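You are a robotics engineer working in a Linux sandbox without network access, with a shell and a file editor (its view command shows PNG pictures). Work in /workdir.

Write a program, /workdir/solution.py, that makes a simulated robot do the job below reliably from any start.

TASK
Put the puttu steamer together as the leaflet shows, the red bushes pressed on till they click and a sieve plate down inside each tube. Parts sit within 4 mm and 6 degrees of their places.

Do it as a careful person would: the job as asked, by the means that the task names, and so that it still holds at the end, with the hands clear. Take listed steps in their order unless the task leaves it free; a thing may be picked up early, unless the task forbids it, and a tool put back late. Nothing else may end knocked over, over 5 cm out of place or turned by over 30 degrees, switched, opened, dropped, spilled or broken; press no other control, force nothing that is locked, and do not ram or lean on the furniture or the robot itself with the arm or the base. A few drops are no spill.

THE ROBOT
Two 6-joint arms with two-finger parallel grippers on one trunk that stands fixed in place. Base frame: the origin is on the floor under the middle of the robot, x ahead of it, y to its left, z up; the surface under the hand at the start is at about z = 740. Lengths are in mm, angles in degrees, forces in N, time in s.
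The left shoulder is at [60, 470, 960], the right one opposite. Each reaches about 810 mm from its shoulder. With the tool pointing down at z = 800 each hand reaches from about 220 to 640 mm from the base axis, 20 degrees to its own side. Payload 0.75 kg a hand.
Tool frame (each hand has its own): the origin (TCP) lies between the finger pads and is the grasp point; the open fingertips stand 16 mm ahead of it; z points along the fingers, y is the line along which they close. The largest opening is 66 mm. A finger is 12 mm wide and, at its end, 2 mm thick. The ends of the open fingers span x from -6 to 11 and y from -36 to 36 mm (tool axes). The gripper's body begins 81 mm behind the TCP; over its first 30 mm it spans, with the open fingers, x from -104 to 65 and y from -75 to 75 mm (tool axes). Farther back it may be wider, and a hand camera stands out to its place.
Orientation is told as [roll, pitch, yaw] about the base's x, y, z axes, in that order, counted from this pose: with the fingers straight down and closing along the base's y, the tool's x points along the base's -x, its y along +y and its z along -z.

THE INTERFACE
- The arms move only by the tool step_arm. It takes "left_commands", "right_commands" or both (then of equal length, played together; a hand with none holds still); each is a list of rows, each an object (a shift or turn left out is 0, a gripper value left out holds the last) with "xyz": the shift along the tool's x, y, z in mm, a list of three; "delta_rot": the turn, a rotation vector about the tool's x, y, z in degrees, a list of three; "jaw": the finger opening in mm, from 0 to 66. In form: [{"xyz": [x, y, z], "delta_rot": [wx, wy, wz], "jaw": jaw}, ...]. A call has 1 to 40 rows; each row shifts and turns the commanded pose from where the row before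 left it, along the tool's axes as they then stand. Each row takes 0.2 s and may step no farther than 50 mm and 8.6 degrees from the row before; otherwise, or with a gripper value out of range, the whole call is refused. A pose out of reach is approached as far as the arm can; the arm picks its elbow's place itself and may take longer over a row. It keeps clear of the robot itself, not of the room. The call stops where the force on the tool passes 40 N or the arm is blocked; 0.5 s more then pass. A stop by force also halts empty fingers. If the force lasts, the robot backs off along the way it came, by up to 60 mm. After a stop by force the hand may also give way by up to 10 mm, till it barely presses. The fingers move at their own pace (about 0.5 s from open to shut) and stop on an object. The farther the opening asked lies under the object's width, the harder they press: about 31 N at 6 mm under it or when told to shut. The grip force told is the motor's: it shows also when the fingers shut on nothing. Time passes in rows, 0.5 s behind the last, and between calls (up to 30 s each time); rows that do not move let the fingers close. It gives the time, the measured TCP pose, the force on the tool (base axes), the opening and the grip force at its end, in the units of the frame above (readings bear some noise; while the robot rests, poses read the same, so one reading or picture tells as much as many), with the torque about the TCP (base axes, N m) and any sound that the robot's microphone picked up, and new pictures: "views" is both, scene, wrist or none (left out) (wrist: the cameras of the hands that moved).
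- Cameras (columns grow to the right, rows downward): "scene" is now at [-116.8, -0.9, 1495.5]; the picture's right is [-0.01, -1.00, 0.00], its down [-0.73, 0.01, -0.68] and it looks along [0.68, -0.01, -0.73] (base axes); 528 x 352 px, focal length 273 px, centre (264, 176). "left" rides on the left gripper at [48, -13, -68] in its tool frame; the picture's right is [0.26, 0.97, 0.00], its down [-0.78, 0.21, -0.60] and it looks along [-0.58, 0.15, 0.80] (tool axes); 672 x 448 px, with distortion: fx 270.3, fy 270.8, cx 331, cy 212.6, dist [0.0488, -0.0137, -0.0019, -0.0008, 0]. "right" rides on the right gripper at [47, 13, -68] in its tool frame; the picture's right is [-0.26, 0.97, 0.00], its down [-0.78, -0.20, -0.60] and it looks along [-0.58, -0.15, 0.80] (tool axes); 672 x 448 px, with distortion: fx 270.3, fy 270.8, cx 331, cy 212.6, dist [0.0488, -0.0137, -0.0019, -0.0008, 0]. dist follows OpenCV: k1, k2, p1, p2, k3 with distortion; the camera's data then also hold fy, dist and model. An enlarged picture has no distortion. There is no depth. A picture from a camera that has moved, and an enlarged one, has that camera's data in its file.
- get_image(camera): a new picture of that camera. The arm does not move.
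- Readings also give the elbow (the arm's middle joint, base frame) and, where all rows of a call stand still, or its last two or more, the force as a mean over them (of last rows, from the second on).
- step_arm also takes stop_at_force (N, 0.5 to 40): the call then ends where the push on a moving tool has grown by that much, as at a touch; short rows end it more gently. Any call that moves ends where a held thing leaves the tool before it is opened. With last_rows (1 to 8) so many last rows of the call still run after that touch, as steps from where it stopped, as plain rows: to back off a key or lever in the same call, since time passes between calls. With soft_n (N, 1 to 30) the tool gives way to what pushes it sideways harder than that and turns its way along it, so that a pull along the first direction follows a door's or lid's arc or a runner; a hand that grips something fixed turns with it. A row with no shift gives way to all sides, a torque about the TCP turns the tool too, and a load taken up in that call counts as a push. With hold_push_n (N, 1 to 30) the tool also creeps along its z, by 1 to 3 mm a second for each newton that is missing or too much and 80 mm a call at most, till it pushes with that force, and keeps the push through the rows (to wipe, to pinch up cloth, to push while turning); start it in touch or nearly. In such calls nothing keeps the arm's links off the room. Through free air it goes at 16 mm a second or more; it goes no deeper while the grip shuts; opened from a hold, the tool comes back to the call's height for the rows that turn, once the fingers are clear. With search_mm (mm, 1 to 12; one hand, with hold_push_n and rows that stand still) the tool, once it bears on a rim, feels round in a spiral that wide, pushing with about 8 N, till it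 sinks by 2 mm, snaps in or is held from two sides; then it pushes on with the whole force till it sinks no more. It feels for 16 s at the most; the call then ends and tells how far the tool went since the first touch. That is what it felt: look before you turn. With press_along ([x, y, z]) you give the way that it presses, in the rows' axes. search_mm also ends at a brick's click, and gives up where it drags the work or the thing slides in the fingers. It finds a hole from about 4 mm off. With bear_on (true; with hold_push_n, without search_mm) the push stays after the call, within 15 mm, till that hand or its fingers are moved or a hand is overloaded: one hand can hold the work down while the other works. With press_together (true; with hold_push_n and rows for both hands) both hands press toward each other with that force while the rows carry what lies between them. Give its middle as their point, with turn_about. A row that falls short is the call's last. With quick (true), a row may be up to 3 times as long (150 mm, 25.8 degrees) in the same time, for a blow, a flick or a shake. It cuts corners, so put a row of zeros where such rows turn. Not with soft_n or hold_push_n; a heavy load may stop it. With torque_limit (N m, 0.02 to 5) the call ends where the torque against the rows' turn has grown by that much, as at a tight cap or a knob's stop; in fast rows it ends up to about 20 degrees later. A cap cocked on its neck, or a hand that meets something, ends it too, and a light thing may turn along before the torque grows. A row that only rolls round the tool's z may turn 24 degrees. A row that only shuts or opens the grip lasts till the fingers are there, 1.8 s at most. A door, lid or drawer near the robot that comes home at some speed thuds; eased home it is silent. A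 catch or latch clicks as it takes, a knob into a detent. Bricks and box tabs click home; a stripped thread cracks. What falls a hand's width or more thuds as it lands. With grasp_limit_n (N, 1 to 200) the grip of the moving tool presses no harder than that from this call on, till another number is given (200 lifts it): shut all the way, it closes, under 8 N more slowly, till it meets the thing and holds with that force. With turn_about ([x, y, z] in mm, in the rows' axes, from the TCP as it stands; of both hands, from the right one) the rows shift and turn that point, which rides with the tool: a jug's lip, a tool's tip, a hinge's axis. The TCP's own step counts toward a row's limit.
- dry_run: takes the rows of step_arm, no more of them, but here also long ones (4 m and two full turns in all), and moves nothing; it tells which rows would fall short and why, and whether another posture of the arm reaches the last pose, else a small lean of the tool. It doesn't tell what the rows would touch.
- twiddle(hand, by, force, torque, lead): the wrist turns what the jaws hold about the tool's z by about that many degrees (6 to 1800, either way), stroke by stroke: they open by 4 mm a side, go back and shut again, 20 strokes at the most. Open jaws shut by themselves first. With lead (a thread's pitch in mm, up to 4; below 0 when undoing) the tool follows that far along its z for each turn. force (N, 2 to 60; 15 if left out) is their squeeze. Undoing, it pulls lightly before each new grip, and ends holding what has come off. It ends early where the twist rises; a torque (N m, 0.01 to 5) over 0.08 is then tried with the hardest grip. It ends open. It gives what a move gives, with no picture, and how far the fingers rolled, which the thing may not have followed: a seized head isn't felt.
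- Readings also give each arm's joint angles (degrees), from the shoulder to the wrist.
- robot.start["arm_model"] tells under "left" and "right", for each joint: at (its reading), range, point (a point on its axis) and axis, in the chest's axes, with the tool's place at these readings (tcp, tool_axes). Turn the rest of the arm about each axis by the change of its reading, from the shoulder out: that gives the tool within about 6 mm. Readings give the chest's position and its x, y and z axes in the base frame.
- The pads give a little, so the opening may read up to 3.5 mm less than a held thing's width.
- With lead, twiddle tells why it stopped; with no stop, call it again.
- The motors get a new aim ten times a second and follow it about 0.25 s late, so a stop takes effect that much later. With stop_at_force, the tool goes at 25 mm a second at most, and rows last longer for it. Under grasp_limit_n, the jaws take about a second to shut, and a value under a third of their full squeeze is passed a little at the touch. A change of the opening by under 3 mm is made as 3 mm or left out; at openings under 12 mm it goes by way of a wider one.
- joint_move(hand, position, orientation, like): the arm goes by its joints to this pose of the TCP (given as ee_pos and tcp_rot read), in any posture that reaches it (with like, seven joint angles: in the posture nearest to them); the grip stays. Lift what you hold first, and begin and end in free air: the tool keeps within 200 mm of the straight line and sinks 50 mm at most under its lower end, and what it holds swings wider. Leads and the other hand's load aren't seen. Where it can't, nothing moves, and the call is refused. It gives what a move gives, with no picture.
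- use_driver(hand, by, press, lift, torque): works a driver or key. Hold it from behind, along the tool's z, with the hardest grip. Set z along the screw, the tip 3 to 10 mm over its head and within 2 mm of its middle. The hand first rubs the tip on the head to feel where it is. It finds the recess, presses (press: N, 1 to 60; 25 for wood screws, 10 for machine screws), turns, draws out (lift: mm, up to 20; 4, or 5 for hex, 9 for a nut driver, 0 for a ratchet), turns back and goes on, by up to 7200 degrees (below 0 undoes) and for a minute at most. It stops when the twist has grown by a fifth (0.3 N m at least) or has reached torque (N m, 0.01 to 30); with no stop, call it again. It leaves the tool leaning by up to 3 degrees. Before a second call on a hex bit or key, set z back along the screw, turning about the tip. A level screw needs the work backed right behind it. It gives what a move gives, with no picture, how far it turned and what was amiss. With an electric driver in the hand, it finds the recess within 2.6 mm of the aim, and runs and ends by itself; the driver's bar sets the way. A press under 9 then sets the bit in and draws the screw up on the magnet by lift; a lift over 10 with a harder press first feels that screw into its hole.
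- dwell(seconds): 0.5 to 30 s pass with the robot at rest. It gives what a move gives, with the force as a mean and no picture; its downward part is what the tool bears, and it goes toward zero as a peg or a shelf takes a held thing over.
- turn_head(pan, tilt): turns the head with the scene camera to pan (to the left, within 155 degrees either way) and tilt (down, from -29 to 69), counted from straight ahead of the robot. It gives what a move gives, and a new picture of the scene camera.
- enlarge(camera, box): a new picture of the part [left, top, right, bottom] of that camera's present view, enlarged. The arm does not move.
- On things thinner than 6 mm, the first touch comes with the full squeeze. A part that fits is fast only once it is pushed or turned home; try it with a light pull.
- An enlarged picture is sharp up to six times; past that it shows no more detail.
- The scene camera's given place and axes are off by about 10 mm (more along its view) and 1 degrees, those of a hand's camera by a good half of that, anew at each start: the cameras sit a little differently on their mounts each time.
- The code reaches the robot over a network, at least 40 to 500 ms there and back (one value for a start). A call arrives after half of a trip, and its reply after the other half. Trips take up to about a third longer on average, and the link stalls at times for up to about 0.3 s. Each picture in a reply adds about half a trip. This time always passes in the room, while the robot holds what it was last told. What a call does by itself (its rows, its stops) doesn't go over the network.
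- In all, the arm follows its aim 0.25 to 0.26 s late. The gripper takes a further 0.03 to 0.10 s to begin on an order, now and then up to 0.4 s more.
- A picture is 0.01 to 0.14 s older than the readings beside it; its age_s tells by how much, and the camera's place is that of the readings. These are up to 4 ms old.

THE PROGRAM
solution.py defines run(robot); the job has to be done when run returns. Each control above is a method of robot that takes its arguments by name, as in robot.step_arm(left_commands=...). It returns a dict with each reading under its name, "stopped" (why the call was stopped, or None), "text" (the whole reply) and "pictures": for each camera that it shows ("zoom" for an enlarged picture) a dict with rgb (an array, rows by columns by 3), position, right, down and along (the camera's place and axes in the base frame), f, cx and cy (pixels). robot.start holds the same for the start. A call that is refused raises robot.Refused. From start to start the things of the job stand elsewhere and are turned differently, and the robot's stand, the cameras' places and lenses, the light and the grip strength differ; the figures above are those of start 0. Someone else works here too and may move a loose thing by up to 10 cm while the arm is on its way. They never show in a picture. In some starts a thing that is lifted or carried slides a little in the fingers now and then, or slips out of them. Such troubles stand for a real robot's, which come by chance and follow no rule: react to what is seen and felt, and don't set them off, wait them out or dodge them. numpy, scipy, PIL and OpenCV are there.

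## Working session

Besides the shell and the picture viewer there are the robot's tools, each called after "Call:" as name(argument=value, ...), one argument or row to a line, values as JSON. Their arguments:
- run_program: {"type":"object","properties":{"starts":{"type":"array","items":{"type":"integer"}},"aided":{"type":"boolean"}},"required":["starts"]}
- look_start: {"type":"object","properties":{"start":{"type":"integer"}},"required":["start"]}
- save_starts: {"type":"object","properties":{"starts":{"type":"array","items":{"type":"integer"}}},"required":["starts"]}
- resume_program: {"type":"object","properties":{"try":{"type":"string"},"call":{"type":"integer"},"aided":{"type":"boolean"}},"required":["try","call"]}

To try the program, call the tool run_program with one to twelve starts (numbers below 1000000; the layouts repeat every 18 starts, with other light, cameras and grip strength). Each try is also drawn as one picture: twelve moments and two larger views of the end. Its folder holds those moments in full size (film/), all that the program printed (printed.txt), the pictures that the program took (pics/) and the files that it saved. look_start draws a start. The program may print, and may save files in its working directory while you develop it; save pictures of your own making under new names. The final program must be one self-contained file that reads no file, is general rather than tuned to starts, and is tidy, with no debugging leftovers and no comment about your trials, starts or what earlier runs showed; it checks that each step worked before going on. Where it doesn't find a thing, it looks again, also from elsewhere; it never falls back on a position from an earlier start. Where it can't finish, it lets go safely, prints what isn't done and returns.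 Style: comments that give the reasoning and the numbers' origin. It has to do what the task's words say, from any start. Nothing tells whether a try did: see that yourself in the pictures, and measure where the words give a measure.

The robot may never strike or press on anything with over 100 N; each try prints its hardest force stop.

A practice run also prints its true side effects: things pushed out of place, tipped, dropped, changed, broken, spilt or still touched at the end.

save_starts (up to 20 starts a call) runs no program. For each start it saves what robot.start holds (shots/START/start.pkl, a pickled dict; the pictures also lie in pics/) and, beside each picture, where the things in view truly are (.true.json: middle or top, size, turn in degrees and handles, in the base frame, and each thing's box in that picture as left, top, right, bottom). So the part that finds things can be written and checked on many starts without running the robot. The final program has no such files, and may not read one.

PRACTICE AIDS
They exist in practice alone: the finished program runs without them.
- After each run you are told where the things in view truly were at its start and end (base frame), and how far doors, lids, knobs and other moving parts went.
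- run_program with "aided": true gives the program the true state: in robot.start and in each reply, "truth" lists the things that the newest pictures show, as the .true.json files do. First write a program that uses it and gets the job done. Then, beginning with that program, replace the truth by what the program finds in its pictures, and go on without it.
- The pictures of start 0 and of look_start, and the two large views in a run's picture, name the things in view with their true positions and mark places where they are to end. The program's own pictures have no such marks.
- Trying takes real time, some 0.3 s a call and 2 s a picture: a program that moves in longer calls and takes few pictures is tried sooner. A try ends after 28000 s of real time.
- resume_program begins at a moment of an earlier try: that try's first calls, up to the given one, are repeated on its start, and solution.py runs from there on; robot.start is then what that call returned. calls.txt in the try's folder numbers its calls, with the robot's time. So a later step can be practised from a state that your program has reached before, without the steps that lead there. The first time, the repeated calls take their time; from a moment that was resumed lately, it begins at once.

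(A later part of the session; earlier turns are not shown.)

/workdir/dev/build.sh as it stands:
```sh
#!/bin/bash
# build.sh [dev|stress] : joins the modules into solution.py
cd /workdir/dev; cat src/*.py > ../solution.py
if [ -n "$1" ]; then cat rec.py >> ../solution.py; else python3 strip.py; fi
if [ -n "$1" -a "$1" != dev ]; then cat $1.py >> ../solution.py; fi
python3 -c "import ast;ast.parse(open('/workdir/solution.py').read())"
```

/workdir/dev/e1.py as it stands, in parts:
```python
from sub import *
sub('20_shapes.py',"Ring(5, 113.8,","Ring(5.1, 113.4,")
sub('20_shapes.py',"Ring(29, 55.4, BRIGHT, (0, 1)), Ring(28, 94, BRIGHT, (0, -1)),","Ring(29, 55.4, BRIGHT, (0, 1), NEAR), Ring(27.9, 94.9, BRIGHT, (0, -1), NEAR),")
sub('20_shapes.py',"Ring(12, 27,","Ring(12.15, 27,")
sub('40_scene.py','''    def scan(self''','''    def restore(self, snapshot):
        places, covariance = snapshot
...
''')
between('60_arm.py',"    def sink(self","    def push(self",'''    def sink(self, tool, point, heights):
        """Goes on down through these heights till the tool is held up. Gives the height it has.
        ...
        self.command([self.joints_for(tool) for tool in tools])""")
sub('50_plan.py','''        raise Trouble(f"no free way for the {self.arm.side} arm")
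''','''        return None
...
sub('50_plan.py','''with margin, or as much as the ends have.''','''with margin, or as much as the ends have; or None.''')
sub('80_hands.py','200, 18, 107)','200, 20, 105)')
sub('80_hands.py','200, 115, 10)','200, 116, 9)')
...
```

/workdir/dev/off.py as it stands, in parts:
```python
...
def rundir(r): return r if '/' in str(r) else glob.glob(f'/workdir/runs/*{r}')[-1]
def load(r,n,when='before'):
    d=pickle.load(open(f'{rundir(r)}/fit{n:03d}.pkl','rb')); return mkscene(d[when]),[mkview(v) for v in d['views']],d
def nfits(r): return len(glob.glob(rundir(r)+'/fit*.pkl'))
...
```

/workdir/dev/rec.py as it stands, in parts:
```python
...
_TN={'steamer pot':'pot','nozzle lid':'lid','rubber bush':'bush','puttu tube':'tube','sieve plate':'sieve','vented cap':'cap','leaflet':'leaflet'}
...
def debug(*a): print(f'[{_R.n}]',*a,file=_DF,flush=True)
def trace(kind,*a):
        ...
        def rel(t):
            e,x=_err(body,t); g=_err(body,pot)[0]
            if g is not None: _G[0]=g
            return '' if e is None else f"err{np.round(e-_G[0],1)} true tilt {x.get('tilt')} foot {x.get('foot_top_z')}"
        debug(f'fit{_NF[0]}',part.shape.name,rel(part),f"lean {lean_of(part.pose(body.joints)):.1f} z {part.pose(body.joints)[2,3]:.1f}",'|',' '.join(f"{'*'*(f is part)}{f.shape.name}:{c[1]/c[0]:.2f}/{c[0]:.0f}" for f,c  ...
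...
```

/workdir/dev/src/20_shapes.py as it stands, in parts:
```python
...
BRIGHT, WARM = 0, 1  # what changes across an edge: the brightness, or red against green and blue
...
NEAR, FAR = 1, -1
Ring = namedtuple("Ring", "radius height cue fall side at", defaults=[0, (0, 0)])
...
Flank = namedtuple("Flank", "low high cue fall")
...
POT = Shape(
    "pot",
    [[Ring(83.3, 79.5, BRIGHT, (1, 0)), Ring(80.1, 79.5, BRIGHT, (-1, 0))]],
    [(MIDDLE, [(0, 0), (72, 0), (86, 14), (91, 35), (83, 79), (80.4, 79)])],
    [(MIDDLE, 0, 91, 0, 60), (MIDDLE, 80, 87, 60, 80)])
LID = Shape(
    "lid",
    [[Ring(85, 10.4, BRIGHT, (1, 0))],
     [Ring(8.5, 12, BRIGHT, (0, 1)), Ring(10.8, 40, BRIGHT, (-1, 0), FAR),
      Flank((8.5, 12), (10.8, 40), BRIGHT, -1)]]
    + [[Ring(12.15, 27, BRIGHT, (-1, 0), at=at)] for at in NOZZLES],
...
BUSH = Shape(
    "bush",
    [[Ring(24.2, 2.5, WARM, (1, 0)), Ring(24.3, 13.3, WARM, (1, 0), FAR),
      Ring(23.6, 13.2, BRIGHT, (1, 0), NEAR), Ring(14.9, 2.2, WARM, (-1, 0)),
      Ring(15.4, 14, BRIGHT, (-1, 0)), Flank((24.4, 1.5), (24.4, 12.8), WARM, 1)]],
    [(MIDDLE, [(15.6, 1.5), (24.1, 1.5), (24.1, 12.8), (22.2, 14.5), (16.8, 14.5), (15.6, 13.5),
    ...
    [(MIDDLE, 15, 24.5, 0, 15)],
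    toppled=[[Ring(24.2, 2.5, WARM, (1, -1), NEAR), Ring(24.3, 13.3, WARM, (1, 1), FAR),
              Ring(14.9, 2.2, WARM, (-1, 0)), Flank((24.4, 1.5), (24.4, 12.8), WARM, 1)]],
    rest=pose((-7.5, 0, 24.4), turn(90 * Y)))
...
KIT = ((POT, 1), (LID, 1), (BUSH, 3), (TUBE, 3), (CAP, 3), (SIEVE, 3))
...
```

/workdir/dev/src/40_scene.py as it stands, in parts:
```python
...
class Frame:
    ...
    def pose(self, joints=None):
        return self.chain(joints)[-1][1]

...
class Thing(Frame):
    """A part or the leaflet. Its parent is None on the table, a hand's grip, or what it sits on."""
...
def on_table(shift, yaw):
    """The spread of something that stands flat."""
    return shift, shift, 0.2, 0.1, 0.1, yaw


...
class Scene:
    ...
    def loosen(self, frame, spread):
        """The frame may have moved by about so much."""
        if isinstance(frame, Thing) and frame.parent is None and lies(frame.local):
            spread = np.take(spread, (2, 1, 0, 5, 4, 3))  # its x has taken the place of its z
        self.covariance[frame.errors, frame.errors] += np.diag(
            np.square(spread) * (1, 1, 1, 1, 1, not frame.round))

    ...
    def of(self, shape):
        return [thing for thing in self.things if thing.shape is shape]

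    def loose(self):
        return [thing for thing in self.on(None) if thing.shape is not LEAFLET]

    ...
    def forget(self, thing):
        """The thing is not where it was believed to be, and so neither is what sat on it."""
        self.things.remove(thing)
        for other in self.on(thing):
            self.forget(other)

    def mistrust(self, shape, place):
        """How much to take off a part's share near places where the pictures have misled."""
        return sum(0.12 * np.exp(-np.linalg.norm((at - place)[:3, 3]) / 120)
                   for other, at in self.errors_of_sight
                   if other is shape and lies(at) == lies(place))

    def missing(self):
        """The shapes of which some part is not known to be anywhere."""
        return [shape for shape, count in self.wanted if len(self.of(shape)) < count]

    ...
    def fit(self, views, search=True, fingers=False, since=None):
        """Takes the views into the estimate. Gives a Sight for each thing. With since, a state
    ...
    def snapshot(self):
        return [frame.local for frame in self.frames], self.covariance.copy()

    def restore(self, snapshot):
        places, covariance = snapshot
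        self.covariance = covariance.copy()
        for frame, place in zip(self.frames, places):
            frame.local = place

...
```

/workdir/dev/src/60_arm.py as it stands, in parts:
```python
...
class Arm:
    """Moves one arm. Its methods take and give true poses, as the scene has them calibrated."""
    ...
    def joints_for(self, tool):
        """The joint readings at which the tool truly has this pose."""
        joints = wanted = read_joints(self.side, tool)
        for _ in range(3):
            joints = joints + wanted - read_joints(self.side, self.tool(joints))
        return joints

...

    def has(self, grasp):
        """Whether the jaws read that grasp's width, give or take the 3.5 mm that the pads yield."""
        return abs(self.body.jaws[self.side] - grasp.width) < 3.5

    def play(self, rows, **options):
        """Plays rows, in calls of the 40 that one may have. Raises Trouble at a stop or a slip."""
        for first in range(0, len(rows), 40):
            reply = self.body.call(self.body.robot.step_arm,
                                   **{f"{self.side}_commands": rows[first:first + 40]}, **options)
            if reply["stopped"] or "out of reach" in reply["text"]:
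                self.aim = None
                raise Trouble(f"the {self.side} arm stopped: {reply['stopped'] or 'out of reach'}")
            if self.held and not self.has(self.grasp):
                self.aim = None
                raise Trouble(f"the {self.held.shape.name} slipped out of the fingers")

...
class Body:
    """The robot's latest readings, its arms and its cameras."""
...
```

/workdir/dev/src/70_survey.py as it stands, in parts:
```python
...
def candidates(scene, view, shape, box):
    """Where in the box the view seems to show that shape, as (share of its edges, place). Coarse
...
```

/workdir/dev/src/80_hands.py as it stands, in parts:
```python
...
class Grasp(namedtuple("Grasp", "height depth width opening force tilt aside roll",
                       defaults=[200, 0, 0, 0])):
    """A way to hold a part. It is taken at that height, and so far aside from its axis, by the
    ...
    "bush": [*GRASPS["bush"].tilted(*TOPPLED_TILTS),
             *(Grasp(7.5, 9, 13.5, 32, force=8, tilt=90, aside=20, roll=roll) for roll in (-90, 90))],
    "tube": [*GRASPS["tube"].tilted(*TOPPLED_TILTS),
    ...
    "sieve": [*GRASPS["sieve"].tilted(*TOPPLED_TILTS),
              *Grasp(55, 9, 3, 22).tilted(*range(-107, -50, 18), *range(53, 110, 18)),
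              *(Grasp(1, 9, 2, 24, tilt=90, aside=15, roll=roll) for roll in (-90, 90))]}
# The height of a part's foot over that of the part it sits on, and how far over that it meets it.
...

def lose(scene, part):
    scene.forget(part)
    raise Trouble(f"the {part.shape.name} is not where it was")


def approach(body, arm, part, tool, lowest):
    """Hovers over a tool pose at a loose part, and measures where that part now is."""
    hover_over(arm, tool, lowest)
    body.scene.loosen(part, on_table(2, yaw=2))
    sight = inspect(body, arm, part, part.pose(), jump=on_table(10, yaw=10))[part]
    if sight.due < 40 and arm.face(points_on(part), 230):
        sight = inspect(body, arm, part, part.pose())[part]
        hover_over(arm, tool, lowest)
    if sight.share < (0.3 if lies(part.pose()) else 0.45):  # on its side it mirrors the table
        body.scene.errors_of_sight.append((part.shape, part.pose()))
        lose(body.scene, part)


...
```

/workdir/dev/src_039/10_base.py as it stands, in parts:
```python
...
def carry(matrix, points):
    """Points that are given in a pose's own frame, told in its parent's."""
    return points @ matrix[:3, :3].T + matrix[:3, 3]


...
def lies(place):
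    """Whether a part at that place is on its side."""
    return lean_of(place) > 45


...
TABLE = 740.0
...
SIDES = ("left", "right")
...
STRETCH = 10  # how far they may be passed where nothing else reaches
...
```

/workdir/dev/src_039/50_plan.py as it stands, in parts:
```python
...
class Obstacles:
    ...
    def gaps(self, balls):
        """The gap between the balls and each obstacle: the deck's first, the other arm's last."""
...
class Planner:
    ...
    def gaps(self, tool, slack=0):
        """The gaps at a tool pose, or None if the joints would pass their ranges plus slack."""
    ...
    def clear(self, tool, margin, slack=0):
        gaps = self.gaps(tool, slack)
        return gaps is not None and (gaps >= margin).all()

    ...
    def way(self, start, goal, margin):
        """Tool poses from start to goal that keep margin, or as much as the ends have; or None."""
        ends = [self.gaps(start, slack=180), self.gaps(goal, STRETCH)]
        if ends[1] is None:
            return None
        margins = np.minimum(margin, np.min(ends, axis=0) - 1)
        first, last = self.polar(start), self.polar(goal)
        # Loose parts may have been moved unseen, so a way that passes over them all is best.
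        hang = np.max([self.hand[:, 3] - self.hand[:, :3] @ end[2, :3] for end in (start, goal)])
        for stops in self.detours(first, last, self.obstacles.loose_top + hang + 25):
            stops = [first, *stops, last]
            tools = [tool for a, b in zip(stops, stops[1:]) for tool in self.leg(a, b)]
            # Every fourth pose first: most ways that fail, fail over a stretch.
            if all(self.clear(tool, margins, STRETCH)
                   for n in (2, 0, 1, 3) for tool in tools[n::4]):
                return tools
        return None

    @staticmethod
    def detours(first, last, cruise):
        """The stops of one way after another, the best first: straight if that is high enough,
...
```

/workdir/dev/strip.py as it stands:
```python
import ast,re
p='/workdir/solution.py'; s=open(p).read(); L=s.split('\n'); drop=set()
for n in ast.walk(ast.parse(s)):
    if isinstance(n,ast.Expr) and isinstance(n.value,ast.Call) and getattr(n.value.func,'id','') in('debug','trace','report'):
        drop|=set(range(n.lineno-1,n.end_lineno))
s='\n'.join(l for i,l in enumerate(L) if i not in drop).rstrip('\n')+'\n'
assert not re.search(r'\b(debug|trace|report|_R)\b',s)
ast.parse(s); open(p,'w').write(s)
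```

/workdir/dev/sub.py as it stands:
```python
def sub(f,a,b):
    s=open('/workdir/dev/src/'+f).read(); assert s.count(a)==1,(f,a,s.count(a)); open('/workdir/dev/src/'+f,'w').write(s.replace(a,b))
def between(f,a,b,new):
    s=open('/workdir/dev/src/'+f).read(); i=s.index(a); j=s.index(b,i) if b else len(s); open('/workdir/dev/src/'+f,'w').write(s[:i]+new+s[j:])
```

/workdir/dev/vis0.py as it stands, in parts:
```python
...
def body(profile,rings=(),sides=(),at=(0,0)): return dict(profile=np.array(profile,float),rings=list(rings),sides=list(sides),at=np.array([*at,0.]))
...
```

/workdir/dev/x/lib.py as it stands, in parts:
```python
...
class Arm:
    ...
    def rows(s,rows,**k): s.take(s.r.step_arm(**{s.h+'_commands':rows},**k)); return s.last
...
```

View /workdir/pics/a.png

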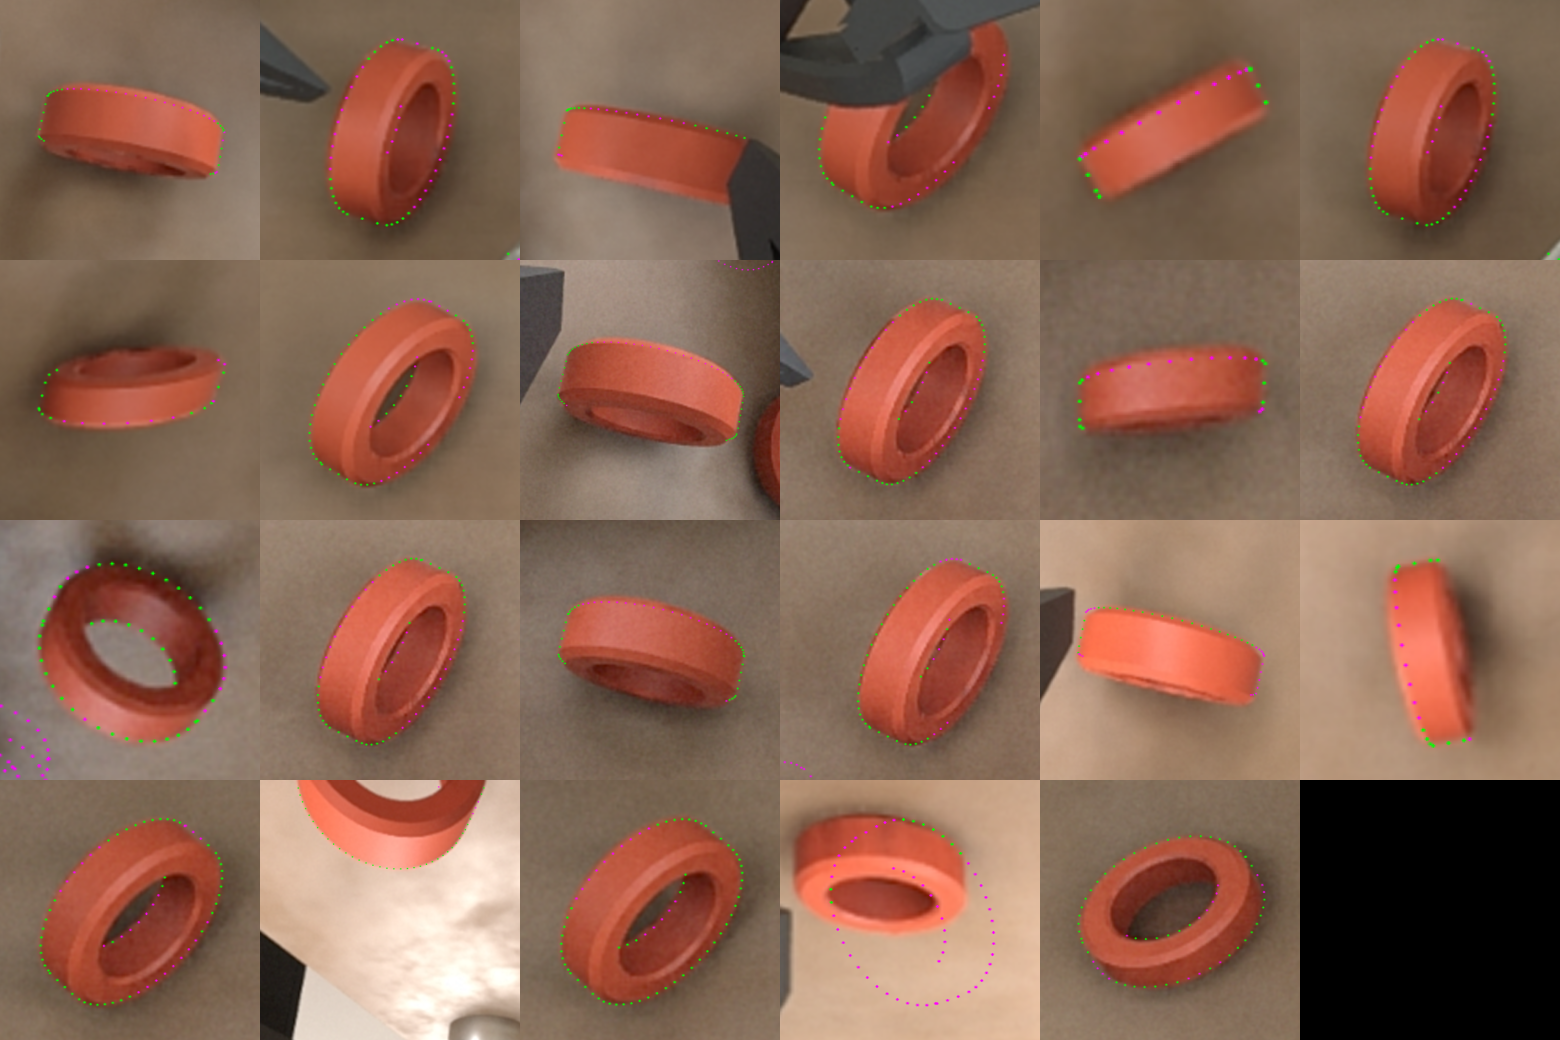

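```bash
cd /workdir/dev && grep -h -E "width" ../runs/038*/debug.txt | awk '$3<10{print $3}' | tr '\n' ' '; cat > t6.py <<'E'
from off import *
import itertools
D=[]
for r,ns in (('042_start3',(27,32,33,34,35,36)),('042_start6',(30,35,36,37,38,56,57)),('042_start16',(47,52,53,54,55,64,65,76,77)),('042_start8',(38,41,42))):
  for n in ns:
    s,vs,d=load(r,n,'after')
    T=[t['centre'] for t in d['truth'] if 'bush' in t['name'] and t.get('tilt',0)==90]
    B=[b for b in s.of(BUSH) if b.parent is None and lies(b.pose()) and T and np.linalg.norm(np.array(T)-carry(b.pose(),7.5*Z),axis=1).min()<15]
    for t in list(s.things):
        if t not in B and t.parent is None and t.shape is not LID: pass
    if B: D.append((s,vs,B,s.snapshot()))
def score(patch):
    BUSH.toppled[0][:]=patch; f=d=0
    for s,vs,B,snap in D:
        s.restore(snap)
        for b in B: s.loosen(b,(1,1,0.5,1,1,2))
        c=s.fit(vs,search=False)
        for b in B: f+=c[b].found; d+=c[b].due
    return round(f/d,3),int(d)
print('old',score(list(BUSH.toppled[0])))
for r,h,ri,hi,fl in [(23.9,.5,15.1,.8,1),(23.9,.5,15.1,.8,0),(23.5,.8,15.1,.8,1),(23.9,1,15.1,.8,1),(23.9,1,15.1,1.5,1),(23.3,.3,15.1,1.5,1),(23.9,1,14.7,1.5,1)]:
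    print(r,h,ri,hi,fl,score([Ring(r,h,WARM,(1,-1),NEAR),Ring(r,15-h,WARM,(1,1),FAR),Ring(ri,hi,WARM,(-1,0))]+[Flank((24.4,2),(24.4,13),WARM,1)]*fl),flush=True)
E
python3 t6.py
```

```text
2.7 2.7 2.0 2.7 1.8 2.5 old (np.float64(0.768), 2975)
23.9 0.5 15.1 0.8 1 (np.float64(0.738), 3419)
23.9 0.5 15.1 0.8 0 (np.float64(0.733), 2999)
23.5 0.8 15.1 0.8 1 (np.float64(0.863), 2926)
23.9 1 15.1 0.8 1 (np.float64(0.818), 3086)
23.9 1 15.1 1.5 1 (np.float64(0.827), 3109)
23.3 0.3 15.1 1.5 1 (np.float64(0.851), 3212)
23.9 1 14.7 1.5 1 (np.float64(0.817), 3103)
```

```bash
cd /workdir/dev && python3 - <<'E'
from sub import *
sub('20_shapes.py','''    toppled=[[Ring(24.2, 2.5, WARM, (1, -1), NEAR), Ring(24.3, 13.3, WARM, (1, 1), FAR),
              Ring(14.9, 2.2, WARM, (-1, 0)), Flank((24.4, 1.5), (24.4, 12.8), WARM, 1)]],''',
'''    toppled=[[Ring(23.4, 0.6, WARM, (1, -1), NEAR), Ring(23.4, 14.4, WARM, (1, 1), FAR),
              Ring(15.1, 1.5, WARM, (-1, 0)), Flank((24.4, 2), (24.4, 13), WARM, 1)]],''')
E
cat > t5.py <<'E'
from off import *
import time
for r in ['042_start3','042_start6','042_start16']:
  seen=set()
  for n in range(25,nfits(r)+1):
    d=pickle.load(open(f'{rundir(r)}/fit{n:03d}.pkl','rb'))
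    if not(len(d['views'])==1 and d['views'][0]['camera']=='scene' and len(d['views'][0]['png'])>1e6): continue
    T=[(tuple(np.round(t['centre'])),t.get('tilt')) for t in d['truth'] if 'bush' in t['name'] and t['centre'][2]<770]
    T=[t for t in T if t not in seen]
    if not T: continue
    s,vs,d=load(r,n,'after'); s.known_table=1; v=vs[0]
    for c,tilt in T:
        seen.add((c,tilt)); C=candidates(s,v,BUSH,(c[0]-48,c[0]+48,c[1]-48,c[1]+48))
        print(r,n,[int(x) for x in c],tilt,'flat/edge',[round(float(max([a for a,p in C if lies(p)==l],default=0)),2) for l in (False,True)],flush=True)
E
python3 t5.py
```

```text
042_start3 37 [509, 185, 764] 90 flat/edge [0.4, 1.0]
042_start3 37 [270, 302, 764] 90 flat/edge [0.53, 0.99]
042_start3 37 [236, 405, 747] 0 flat/edge [0.94, 0.93]
042_start3 47 [374, 290, 747] 180 flat/edge [0.99, 0.99]
042_start6 40 [198, 269, 747] 0 flat/edge [0.5, 0.74]
042_start6 40 [266, 243, 764] 90 flat/edge [0.49, 1.0]
042_start6 40 [269, 333, 764] 90 flat/edge [0.0, 1.0]
042_start16 57 [362, 360, 764] 90 flat/edge [0.41, 1.0]
042_start16 57 [413, 498, 747] 0 flat/edge [0.99, 1.0]
042_start16 57 [367, 221, 764] 90 flat/edge [0.59, 1.0]
042_start16 94 [370, 467, 747] 0 flat/edge [1.0, 1.0]
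```

```bash
cd /workdir/dev && python3 - <<'E'
from sub import *
between('40_scene.py','    def mistrust','    def missing','''    def mistrust(self, shape, place):
        """How much to take off a part's share: near places where the pictures have misled, and
        for a bush on its edge, as a flat one has the same outline from some sides."""
        return 0.15 * (shape is BUSH and lies(place)) + sum(
            0.12 * np.exp(-np.linalg.norm((at - place)[:3, 3]) / 120)
            for other, at in self.errors_of_sight if other is shape and lies(at) == lies(place))

''')
sub('80_hands.py','''        body.scene.errors_of_sight.append((part.shape, part.pose()))
''','')
sub('80_hands.py','''def lose(scene, part):
''','''def lose(scene, part):
    if part in scene.loose():
        scene.errors_of_sight.append((part.shape, part.pose()))
''')
between('60_arm.py','    def has(','    def play(','''    def has(self, grasp):
        """Whether the jaws read that grasp's width; pads and rubber may yield by a fifth of it."""
        return 0.8 * grasp.width < self.body.jaws[self.side] < grasp.width + 3.5

''')
sub('80_hands.py','Grasp(55, 9, 3, 22)','Grasp(55, 9, 2.5, 22)')
sub('80_hands.py','Grasp(1, 9, 2, 24,','Grasp(1, 9, 1.5, 24,')
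sub('50_plan.py','self.gaps(start, slack=180)','self.gaps(start, slack=np.inf)')
sub('50_plan.py','''            if all(self.clear(tool, margins, STRETCH)
                   for n in (2, 0, 1, 3) for tool in tools[n::4]):
                return tools
''','''            if all(self.clear(tool, margins, STRETCH)
                   for n in (2, 0, 1, 3) for tool in tools[n::4]):
                # Where the wrist is nearly straight, a short step may swing its joints right round.
                steps = np.diff([self.arm.joints_for(tool) for tool in tools], axis=0)
                if (np.abs(steps) < 60).all():
                    return tools
''')
sub('80_hands.py','''             *(Grasp(7.5, 9, 13.5, 32, force=8, tilt=90, aside=20, roll=roll) for roll in (-90, 90))],''',
'''             *(Grasp(7.5, 9, 13.5, 32, 8, tilt=90, aside=20, roll=roll) for roll in (-90, 90))],''')
E
grep -h "WRIST step" ../runs/03[789]*/debug.txt | awk '{print $4}' | sort -n | tail -8 | tr '\n' ' '
cat > resume.py <<'E'


# ---- begins with the lid on the pot and a bush astray
STEPS=STEPS[:2]
_sv0=survey
def survey(body):
    v=_sv0(body); s=body.scene
    for l in s.of(LID): s.forget(l)
    if not s.of(POT): Thing(s,POT,pose((450,82,TABLE)),on_table(30,0))
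    s.wanted=[k for k in KIT if k[0] is not LID and k[0] is not BUSH]
    return v
_sh0=seek_by_hand; _first=[1]
def seek_by_hand(body):
    if _first: _first.pop(); s=body.scene; s.wanted=KIT; s.known_table=cv2.convexHull(np.float32([p.pose()[:2,3] for p in s.loose()])); return
    _sh0(body)
_fu0=forget_unseen
def forget_unseen(scene,sights,spared=None):
    _fu0(scene,sights,spared or scene.of(POT)[0])
E
./build.sh resume
```

```text
22 25 26 49 105 328 
```

Call:
resume_program(
  try="041_start213",
  call=231,
  aided=true,
)

```text
start 213: the program ran to its end; ended at 371 s after 1 calls; force stops 0; side effects: none; picture: runs/043_start213/film.png
truly, at the start (base frame, mm): steamer pot middle [450.0, 82.0, 780.0], turned 5.0 degrees; nozzle lid middle [433.0, 335.0, 762.0], turned -165.0 degrees; puttu tube middle [634.0, -301.0, 803.0], turned 34.0 degrees; sieve plate middle [383.0, -119.0, 797.0], turned -60.0 degrees; vented cap middle [255.0, 168.0, 760.0], turned 170.0 degrees; puttu tube middle [525.0, -113.0, 803.0], turned 113.0 degrees; sieve plate middle [396.0, -323.0, 797.0], turned 80.0 degrees; vented cap middle [274.0, -158.0, 760.0], turned 157.0 degrees; puttu tube middle [534.0, -250.0, 803.0], turned -39.0 degrees; sieve plate middle [395.0, -209.0, 797.0], turned -47.0 degrees; vented cap middle [300.0, -315.0, 760.0], turned -175.0 degrees; rubber bush middle [244.0, 46.0, 747.0], turned -11.0 degrees; rubber bush middle [242.0, 334.0, 747.0], turned -94.0 degrees; rubber bush middle [267.0, 409.0, 747.0], turned 69.0 degrees; leaflet middle [761.0, 209.0, 873.0], turned -80.0 degrees
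truly, at the end (base frame, mm): steamer pot middle [450.0, 82.0, 780.0], turned 5.0 degrees; nozzle lid middle [449.0, 82.0, 834.0], turned 165.0 degrees; puttu tube middle [634.0, -301.0, 803.0], turned 34.0 degrees; sieve plate middle [383.0, -119.0, 797.0], turned -60.0 degrees; vented cap middle [255.0, 168.0, 760.0], turned 170.0 degrees; puttu tube middle [525.0, -113.0, 803.0], turned 113.0 degrees; sieve plate middle [396.0, -323.0, 797.0], turned 80.0 degrees; vented cap middle [274.0, -158.0, 760.0], turned 157.0 degrees; puttu tube middle [534.0, -250.0, 803.0], turned -39.0 degrees; sieve plate middle [395.0, -209.0, 797.0], turned -47.0 degrees; vented cap middle [300.0, -315.0, 760.0], turned -175.0 degrees; rubber bush middle [200.0, -86.0, 764.0], turned 35.0 degrees; rubber bush middle [242.0, 334.0, 747.0], turned -94.0 degrees; rubber bush middle [267.0, 409.0, 747.0], turned 69.0 degrees
EXC KeyError('left')
cpu 0 calls 1 MB 84
```

```bash
cd /workdir/dev && grep -H "WRIST step" ../runs/03[789]*/debug.txt | awk '$4>45' | cut -c1-90; cat >> resume.py <<'E'
_bi0=Body.__init__
def _bi(s,robot):
    st=dict(robot.dwell(seconds=2)); st['pictures']={c:robot.get_image(camera=c)['pictures'][c] for c in SIDES}; robot.start=st; _bi0(s,robot)
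Body.__init__=_bi
E
./build.sh resume
```

```text
../runs/037_start14/debug.txt:[2020] WRIST step 49 min pitch 93
../runs/037_start14/debug.txt:[2021] WRIST step 105 min pitch 78
../runs/037_start17/debug.txt:[788] WRIST step 328 min pitch 13
```

Call:
resume_program(
  try="041_start213",
  call=231,
  aided=true,
)

```text
start 213: the program ran to its end; ended at 1218 s after 573 calls; force stops 0; side effects: none; picture: runs/044_start213/film.png
truly, at the start (base frame, mm): steamer pot middle [450.0, 82.0, 780.0], turned 5.0 degrees; nozzle lid middle [433.0, 335.0, 762.0], turned -165.0 degrees; puttu tube middle [634.0, -301.0, 803.0], turned 34.0 degrees; sieve plate middle [383.0, -119.0, 797.0], turned -60.0 degrees; vented cap middle [255.0, 168.0, 760.0], turned 170.0 degrees; puttu tube middle [525.0, -113.0, 803.0], turned 113.0 degrees; sieve plate middle [396.0, -323.0, 797.0], turned 80.0 degrees; vented cap middle [274.0, -158.0, 760.0], turned 157.0 degrees; puttu tube middle [534.0, -250.0, 803.0], turned -39.0 degrees; sieve plate middle [395.0, -209.0, 797.0], turned -47.0 degrees; vented cap middle [300.0, -315.0, 760.0], turned -175.0 degrees; rubber bush middle [244.0, 46.0, 747.0], turned -11.0 degrees; rubber bush middle [242.0, 334.0, 747.0], turned -94.0 degrees; rubber bush middle [267.0, 409.0, 747.0], turned 69.0 degrees; leaflet middle [761.0, 209.0, 873.0], turned -80.0 degrees
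truly, at the end (base frame, mm): steamer pot middle [450.0, 82.0, 780.0], turned 5.0 degrees; nozzle lid middle [449.0, 83.0, 834.0], turned 165.0 degrees; puttu tube middle [634.0, -301.0, 803.0], turned 34.0 degrees; sieve plate middle [383.0, -119.0, 797.0], turned -60.0 degrees; vented cap middle [255.0, 168.0, 760.0], turned 170.0 degrees; puttu tube middle [525.0, -113.0, 803.0], turned 113.0 degrees; sieve plate middle [396.0, -323.0, 797.0], turned 80.0 degrees; vented cap middle [274.0, -158.0, 760.0], turned 157.0 degrees; puttu tube middle [534.0, -250.0, 803.0], turned -39.0 degrees; sieve plate middle [395.0, -209.0, 797.0], turned -47.0 degrees; vented cap middle [300.0, -315.0, 760.0], turned -175.0 degrees; rubber bush middle [416.0, 116.0, 832.0], turned 19.0 degrees; rubber bush middle [494.0, 95.0, 832.0], turned 56.0 degrees; rubber bush middle [436.0, 38.0, 832.0], turned -126.0 degrees
not in place: tube (3 of 3), cap (3 of 3), sieve (3 of 3)
cpu 160 calls 573 MB 279
```

```bash
cd /workdir && F='s/true tilt/tt/; s/foot \[[^]]*\]//; s/ +/ /g; s/the left arm stopped: //'; grep -E "route|TROUBLE|detect .* (bush|lid)|seat\?|width|rests|fit[0-9]+ bush|jumped|heard" runs/044_start213/debug.txt | sed -E "$F" | cut -c1-120 | awk -F'[][]' '$2<160||$2>335' | head -44
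```

```text
[16] detect scene bush 1.0 [262. 414.] False
[16] detect scene bush 0.66 [238. 336.] False
[115] at seat? lid 0.9896373056994818 [-0.37 2.36 -1.9 ] 0.30305691557041914
[136] detect right bush 0.74 [205. -92.] True
[141] route bush [238. 333.] 11.0 left 11.5 15 [492. 96. 824.]
[146] fit34 bush err[-1.4 -0.2 -0.3] tt 0 lean 0.1 z 739.9 | *bush:0.72/333
[159] fit35 bush err[-1.4 -0.2 -0.3] tt 0 lean 0.2 z 739.9 | *bush:0.48/243
[340] fit48 bush err[ 0.5 -0. -0.2] tt 90 lean 90.0 z 764.4 | *bush:0.61/54
[353] fit49 bush err[ 0.6 -0. -0.2] tt 90 lean 90.0 z 764.4 | *bush:0.48/46
[365] width 13.7 off [ 0.43 -0.77 -0.17]
[374] fit50 bush err[ 1.4 -0.9 -1.3] tt 90 lean 90.1 z 808.3 | *bush:0.60/57
[379] fit51 bush err[ 1.9 0.5 -2.2] tt 90 lean 90.3 z 815.5 | *bush:0.70/79
[391] rests at 0.7
[401] fit52 bush err[ 1.8 1.3 -3. ] tt 90 lean 89.2 z 761.5 | pot:0.38/21 *bush:0.91/97
[403] route bush [337. -34.] LYING 6.3 right 11.5 53 [270. 30. 740.]
[408] fit53 bush err[ 1.6 1.2 -3.4] tt 90 lean 88.9 z 761.1 | *bush:1.00/52
[421] fit54 bush err[ 1.9 1.1 -3.5] tt 90 lean 88.7 z 761.0 | bush:0.18/11 *bush:0.95/88
[433] width 47.2 off [ 0.35 -2.03 -2.21]
[442] fit55 bush err[ 1.2 0.7 -3.6] tt 91 lean 88.4 z 805.9 | *bush:0.90/67
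[447] fit56 bush err[ 1.3 0.5 -2.5] tt 179 lean 1.4 z 790.7 | *bush:0.71/217
[459] rests at -0.1
[469] fit57 bush err[-0.2 0.8 -0.3] tt 180 lean 0.1 z 739.9 | *bush:0.65/224
[471] route bush [269. 30.] 4.1 left 11.5 0 [414. 116. 823.]
[476] fit58 bush err[-0.4 0.7 -0.3] tt 180 lean 0.2 z 740.0 | *bush:0.86/334
[489] fit59 bush err[-0.3 0.7 -0.3] tt 180 lean 0.3 z 739.9 | *bush:0.77/247
[495] width 46.5 off [ 0.21 -0.01 -0.89]
[504] fit60 bush err[ 0.6 0.6 -1.7] tt 180 lean 3.1 z 784.5 | *bush:0.68/253
[509] fit61 bush err[ 1.4 1.2 -2.1] tt 179 lean 1.9 z 899.1 | *bush:0.50/288
[526] rests at 1.9
[536] fit62 bush err[ 1.1 1.4 -3. ] tt 180 lean 0.1 z 823.3 | *bush:0.71/295
[541] fit63 bush err[ 1.1 1.3 -3. ] tt 180 lean 0.1 z 823.2 | tube:0.38/42 *bush:0.73/306
[557] >> heard: snap
[567] fit64 bush err[ 0.3 1.3 -3. ] tt 180 lean 0.1 z 822.2 | *bush:0.66/306
```

```bash
cd /workdir/dev && cp -r src src_044 && cat > drop.py <<'E'


# ---- forced slips on the way: lid, bush, cap
_rng=np.random.default_rng(); _S={'on':False,'count':{}}
_MAX={'lid':1,'bush':3,'cap':3}
_leave0=leave
def leave(body,arm,seat,aside=(0,0)):
    name=arm.held.shape.name; c=_S['count']
    if not lies(arm.held.pose(body.joints)) and c.get(name,0)<_MAX.get(name,0) and seat.base and _rng.random()<0.6:
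        c[name]=c.get(name,0)+1; _S['on']=True
    try: _leave0(body,arm,seat,aside)
    finally: _S['on']=False
_play0=Arm.play
def _play(arm,rows,**k):
    if _S['on'] and arm.held and len(rows)>4:
        _S['on']=False; n=int(_rng.uniform(0.2,0.85)*len(rows)); N=len(rows); rows=rows[:n+3]; rows[n]={**rows[n],'jaw':min(66,arm.body.jaws[arm.side]+9)}
        try: _play0(arm,rows,**k)
        finally: debug('FORCED SLIP on the way',arm.held.shape.name,n,N,arm.held.pose(arm.body.joints)[:3,3].round())
    else: _play0(arm,rows,**k)
Arm.play=_play
_seek0=seek
def seek(body):
    r=_seek0(body); debug('truth',[(_TN.get(x['name']),np.round(x['centre']).tolist(),x.get('tilt')) for x in _R.truth if (x.get('tilt') or 0)>1 and x['name']!='leaflet']); return r
STEPS=STEPS[:3]+STEPS[4:]
E
./build.sh drop
```

```text
(no output)
```

Call:
run_program(
  starts=[1,2,4,10,12,13],
  aided=true,
)

```text
start 1: the program ran to its end; ended at 717 s after 520 calls; force stops 0; side effects: none; picture: runs/045_start1/film.png
truly, at the start (base frame, mm): steamer pot middle [416.0, 87.0, 780.0], turned 179.0 degrees; nozzle lid middle [498.0, 375.0, 762.0], turned -68.0 degrees; puttu tube middle [495.0, -125.0, 803.0], turned 176.0 degrees; sieve plate middle [628.0, -74.0, 797.0], turned -87.0 degrees; vented cap middle [264.0, -11.0, 760.0], turned -108.0 degrees; puttu tube middle [615.0, 13.0, 803.0], turned -100.0 degrees; sieve plate middle [431.0, -208.0, 797.0], turned -53.0 degrees; vented cap middle [279.0, -148.0, 760.0], turned -103.0 degrees; puttu tube middle [588.0, -250.0, 803.0], turned -6.0 degrees; sieve plate middle [509.0, -309.0, 797.0], turned -171.0 degrees; vented cap middle [232.0, -293.0, 760.0], turned -88.0 degrees; rubber bush middle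 [275.0, 173.0, 747.0], turned -57.0 degrees; rubber bush middle [323.0, 321.0, 747.0], turned -83.0 degrees; rubber bush middle [277.0, 433.0, 747.0], turned -81.0 degrees
truly, at the end (base frame, mm): steamer pot middle [416.0, 87.0, 780.0], turned 179.0 degrees; nozzle lid middle [416.0, 88.0, 834.0], turned -99.0 degrees; puttu tube middle [495.0, -125.0, 803.0], turned 176.0 degrees; sieve plate middle [628.0, -74.0, 797.0], turned -87.0 degrees; vented cap middle [264.0, -11.0, 760.0], turned -108.0 degrees; puttu tube middle [615.0, 13.0, 803.0], turned -100.0 degrees; sieve plate middle [431.0, -208.0, 797.0], turned -53.0 degrees; vented cap middle [279.0, -148.0, 760.0], turned -103.0 degrees; puttu tube middle [588.0, -250.0, 803.0], turned -6.0 degrees; sieve plate middle [509.0, -309.0, 797.0], turned -171.0 degrees; vented cap middle [232.0, -293.0, 760.0], turned -88.0 degrees; rubber bush middle [463.0, 81.0, 832.0], turned -12.0 degrees; rubber bush middle [399.0, 132.0, 832.0], turned -77.0 degrees
the bush slipped out of the fingers
the bush slipped out of the fingers
the bush slipped out of the fingers
neither arm can bring a bush to its place
neither arm can bring a bush to its place
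neither arm can bring a bush to its place
neither arm can bring a bush to its place
neither arm can bring a bush to its place
neither arm can bring a bush to its place
neither arm can bring a bush to its place
neither arm can bring a bush to its place
neither arm can bring a bush to its place
neither arm can bring a bush to its place
neither arm can bring a bush to its place
neither arm can bring a bush to its place
not in place: bush (1 of 3), tube (3 of 3), cap (3 of 3), sieve (3 of 3)
cpu 170 calls 520 MB 296

start 2: the program ran to its end; ended at 1746 s after 1527 calls; force stops 0; side effects: none; picture: runs/045_start2/film.png
truly, at the start (base frame, mm): steamer pot middle [512.0, 129.0, 780.0], turned -90.0 degrees; nozzle lid middle [537.0, 387.0, 762.0], turned -18.0 degrees; puttu tube middle [585.0, -189.0, 803.0], turned 55.0 degrees; sieve plate middle [360.0, 51.0, 797.0], turned 169.0 degrees; vented cap middle [343.0, -70.0, 760.0], turned -115.0 degrees; puttu tube middle [550.0, -86.0, 803.0], turned -90.0 degrees; sieve plate middle [503.0, -8.0, 797.0], turned 74.0 degrees; vented cap middle [460.0, -181.0, 760.0], turned 67.0 degrees; puttu tube middle [417.0, -329.0, 803.0], turned -14.0 degrees; sieve plate middle [560.0, -306.0, 797.0], turned 143.0 degrees; vented cap middle [336.0, -205.0, 760.0], turned -93.0 degrees; rubber bush middle [358.0, 192.0, 747.0], turned 85.0 degrees; rubber bush middle [307.0, 277.0, 747.0], turned 121.0 degrees; rubber bush middle [298.0, 409.0, 747.0], turned -99.0 degrees
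truly, at the end (base frame, mm): steamer pot middle [512.0, 129.0, 780.0], turned -90.0 degrees; nozzle lid middle [512.0, 128.0, 834.0], turned -33.0 degrees; puttu tube middle [538.0, 168.0, 886.0], turned 99.0 degrees; sieve plate middle [360.0, 51.0, 797.0], turned 169.0 degrees; vented cap middle [538.0, 168.0, 960.0], turned -84.0 degrees; puttu tube middle [464.0, 131.0, 886.0], turned -29.0 degrees; sieve plate middle [503.0, -8.0, 797.0], turned 74.0 degrees; vented cap middle [533.0, 85.0, 960.0], turned 82.0 degrees; puttu tube middle [533.0, 86.0, 886.0], turned 62.0 degrees; sieve plate middle [560.0, -306.0, 797.0], turned 143.0 degrees; vented cap middle [464.0, 131.0, 960.0], turned -26.0 degrees
the bush slipped out of the fingers
the bush slipped out of the fingers
the bush slipped out of the fingers
the tube stays 15 mm over its place
the cap slipped out of the fingers
not in place: sieve (3 of 3)
cpu 329 calls 1527 MB 320

start 4: the program ran to its end; ended at 528 s after 357 calls; force stops 0; side effects: none; picture: runs/045_start4/film.png
truly, at the start (base frame, mm): steamer pot middle [348.0, 41.0, 780.0], turned -179.0 degrees; nozzle lid middle [466.0, 278.0, 762.0], turned -71.0 degrees; puttu tube middle [601.0, -253.0, 803.0], turned -70.0 degrees; sieve plate middle [440.0, -106.0, 797.0], turned -160.0 degrees; vented cap middle [321.0, -119.0, 760.0], turned -66.0 degrees; puttu tube middle [692.0, -279.0, 803.0], turned -76.0 degrees; sieve plate middle [332.0, -352.0, 797.0], turned 153.0 degrees; vented cap middle [396.0, -267.0, 760.0], turned 98.0 degrees; puttu tube middle [532.0, -114.0, 803.0], turned -160.0 degrees; sieve plate middle [486.0, -275.0, 797.0], turned 34.0 degrees; vented cap middle [255.0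, -228.0, 760.0], turned 171.0 degrees; rubber bush middle [540.0, 13.0, 747.0], turned 80.0 degrees; rubber bush middle [276.0, 348.0, 747.0], turned 148.0 degrees; rubber bush middle [444.0, 475.0, 747.0], turned -127.0 degrees
truly, at the end (base frame, mm): steamer pot middle [348.0, 41.0, 780.0], turned -180.0 degrees; nozzle lid middle [380.0, 68.0, 842.0], turned -98.0 degrees; puttu tube middle [601.0, -253.0, 803.0], turned -70.0 degrees; sieve plate middle [440.0, -106.0, 797.0], turned -160.0 degrees; vented cap middle [321.0, -119.0, 760.0], turned -66.0 degrees; puttu tube middle [692.0, -279.0, 803.0], turned -76.0 degrees; sieve plate middle [332.0, -352.0, 797.0], turned 153.0 degrees; vented cap middle [396.0, -267.0, 760.0], turned 98.0 degrees; puttu tube middle [532.0, -114.0, 803.0], turned -160.0 degrees; sieve plate middle [486.0, -275.0, 797.0], turned 34.0 degrees; vented cap middle [255.0, -228.0, 760.0], turned 171.0 degrees; rubber bush middle [540.0, 13.0, 747.0], turned 80.0 degrees; rubber bush middle [276.0, 348.0, 747.0], turned 148.0 degrees; rubber bush middle [444.0, 475.0, 747.0], turned -127.0 degrees
the lid slipped out of the fingers
a lid is not found
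not in place: lid (1 of 1), bush (3 of 3), tube (3 of 3), cap (3 of 3), sieve (3 of 3)
cpu 65 calls 357 MB 278

start 10: the program ran to its end; ended at 1240 s after 929 calls; force stops 0; side effects: none; picture: runs/045_start10/film.png
truly, at the start (base frame, mm): steamer pot middle [406.0, 12.0, 780.0], turned -92.0 degrees; nozzle lid middle [494.0, 268.0, 762.0], turned -123.0 degrees; puttu tube middle [495.0, -195.0, 803.0], turned -76.0 degrees; sieve plate middle [559.0, -43.0, 797.0], turned -125.0 degrees; vented cap middle [450.0, -460.0, 760.0], turned -36.0 degrees; puttu tube middle [300.0, -367.0, 803.0], turned -15.0 degrees; sieve plate middle [282.0, -248.0, 797.0], turned -42.0 degrees; vented cap middle [685.0, -75.0, 760.0], turned 55.0 degrees; puttu tube middle [493.0, -283.0, 803.0], turned 72.0 degrees; sieve plate middle [381.0, -311.0, 797.0], turned 92.0 degrees; vented cap middle [410.0, -156.0, 760.0], turned -90.0 degrees; rubber bush middle [257.0, 115.0, 747.0], turned 159.0 degrees; rubber bush middle [311.0, 219.0, 747.0], turned 174.0 degrees; rubber bush middle [306.0, 373.0, 747.0], turned -98.0 degrees; leaflet middle [749.0, 213.0, 873.0], turned -95.0 degrees
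truly, at the end (base frame, mm): steamer pot middle [406.0, 12.0, 780.0], turned -92.0 degrees; nozzle lid middle [406.0, 12.0, 834.0], turned -138.0 degrees; puttu tube middle [420.0, 58.0, 886.0], turned -61.0 degrees; sieve plate middle [559.0, -43.0, 797.0], turned -125.0 degrees; vented cap middle [420.0, 58.0, 960.0], turned 26.0 degrees; puttu tube middle [360.0, 3.0, 886.0], turned 90.0 degrees; sieve plate middle [282.0, -248.0, 797.0], turned -42.0 degrees; vented cap middle [359.0, 3.0, 960.0], turned 25.0 degrees; puttu tube middle [438.0, -22.0, 886.0], turned 72.0 degrees; sieve plate middle [381.0, -311.0, 797.0], turned 92.0 degrees; vented cap middle [437.0, -22.0, 960.0], turned -135.0 degrees; rubber bush middle [437.0, -22.0, 832.0], turned -125.0 degrees; rubber bush middle [420.0, 57.0, 832.0], turned 128.0 degrees; rubber bush middle [360.0, 3.0, 832.0], turned -83.0 degrees
the cap slipped out of the fingers
not in place: sieve (3 of 3)
cpu 93 calls 929 MB 281

start 12: the program ran to its end; ended at 1588 s after 1283 calls; force stops 0; side effects: none; picture: runs/045_start12/film.png
truly, at the start (base frame, mm): steamer pot middle [450.0, 28.0, 780.0], turned -83.0 degrees; nozzle lid middle [477.0, 270.0, 762.0], turned 80.0 degrees; puttu tube middle [627.0, -152.0, 803.0], turned 161.0 degrees; sieve plate middle [450.0, -132.0, 797.0], turned -121.0 degrees; vented cap middle [292.0, -399.0, 760.0], turned 169.0 degrees; puttu tube middle [277.0, 14.0, 803.0], turned -143.0 degrees; sieve plate middle [624.0, -281.0, 797.0], turned -178.0 degrees; vented cap middle [263.0, -145.0, 760.0], turned -146.0 degrees; puttu tube middle [389.0, -483.0, 803.0], turned 129.0 degrees; sieve plate middle [423.0, -261.0, 797.0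], turned 134.0 degrees; vented cap middle [594.0, -363.0, 760.0], turned -84.0 degrees; rubber bush middle [235.0, 112.0, 747.0], turned -94.0 degrees; rubber bush middle [331.0, 212.0, 747.0], turned -72.0 degrees; rubber bush middle [286.0, 380.0, 747.0], turned -177.0 degrees
truly, at the end (base frame, mm): steamer pot middle [450.0, 28.0, 780.0], turned -83.0 degrees; nozzle lid middle [450.0, 28.0, 834.0], turned 34.0 degrees; puttu tube middle [430.0, -13.0, 886.0], turned 175.0 degrees; sieve plate middle [458.0, -141.0, 797.0], turned -120.0 degrees; vented cap middle [394.0, -99.0, 760.0], turned 126.0 degrees; puttu tube middle [498.0, 31.0, 886.0], turned -82.0 degrees; sieve plate middle [624.0, -281.0, 797.0], turned -178.0 degrees; vented cap middle [430.0, -13.0, 960.0], turned 147.0 degrees; puttu tube middle [424.0, 67.0, 886.0], turned -81.0 degrees; sieve plate middle [423.0, -261.0, 797.0], turned 134.0 degrees; vented cap middle [499.0, 32.0, 960.0], turned -99.0 degrees
the bush slipped out of the fingers
the bush slipped out of the fingers
the bush slipped out of the fingers
the cap slipped out of the fingers
the cap slipped out of the fingers
a cap is not found
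not in place: cap (1 of 3), sieve (3 of 3)
cpu 336 calls 1283 MB 317

start 13: the program ran to its end; ended at 1753 s after 1273 calls; force stops 0; side effects: none; picture: runs/045_start13/film.png
truly, at the start (base frame, mm): steamer pot middle [444.0, 135.0, 780.0], turned -77.0 degrees; nozzle lid middle [449.0, 430.0, 762.0], turned -159.0 degrees; puttu tube middle [464.0, -130.0, 803.0], turned -93.0 degrees; sieve plate middle [388.0, -41.0, 797.0], turned 89.0 degrees; vented cap middle [249.0, 107.0, 760.0], turned -104.0 degrees; puttu tube middle [402.0, -223.0, 803.0], turned -50.0 degrees; sieve plate middle [295.0, -57.0, 797.0], turned -170.0 degrees; vented cap middle [247.0, -146.0, 760.0], turned 64.0 degrees; puttu tube middle [502.0, -252.0, 803.0], turned 169.0 degrees; sieve plate middle [677.0, -329.0, 797.0], turned -63.0 degrees; vented cap middle [479.0, -358.0, 760.0], turned -126.0 degrees; rubber bush middle [288.0, 203.0, 747.0], turned 160.0 degrees; rubber bush middle [259.0, 288.0, 747.0], turned -118.0 degrees; rubber bush middle [248.0, 437.0, 747.0], turned -102.0 degrees
truly, at the end (base frame, mm): steamer pot middle [444.0, 135.0, 780.0], turned -77.0 degrees; nozzle lid middle [444.0, 134.0, 834.0], turned -153.0 degrees; puttu tube middle [470.0, 173.0, 886.0], turned -92.0 degrees; sieve plate middle [388.0, -41.0, 797.0], turned 89.0 degrees; vented cap middle [471.0, 173.0, 960.0], turned -73.0 degrees; puttu tube middle [398.0, 137.0, 886.0], turned -81.0 degrees; sieve plate middle [295.0, -57.0, 797.0], turned -170.0 degrees; vented cap middle [466.0, 93.0, 960.0], turned 109.0 degrees; puttu tube middle [466.0, 93.0, 886.0], turned 154.0 degrees; sieve plate middle [677.0, -329.0, 797.0], turned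 -63.0 degrees; vented cap middle [397.0, 137.0, 960.0], turned -42.0 degrees
the lid slipped out of the fingers
the bush slipped out of the fingers
the bush slipped out of the fingers
the bush slipped out of the fingers
the cap slipped out of the fingers
the cap slipped out of the fingers
not in place: sieve (3 of 3)
cpu 227 calls 1273 MB 335
```

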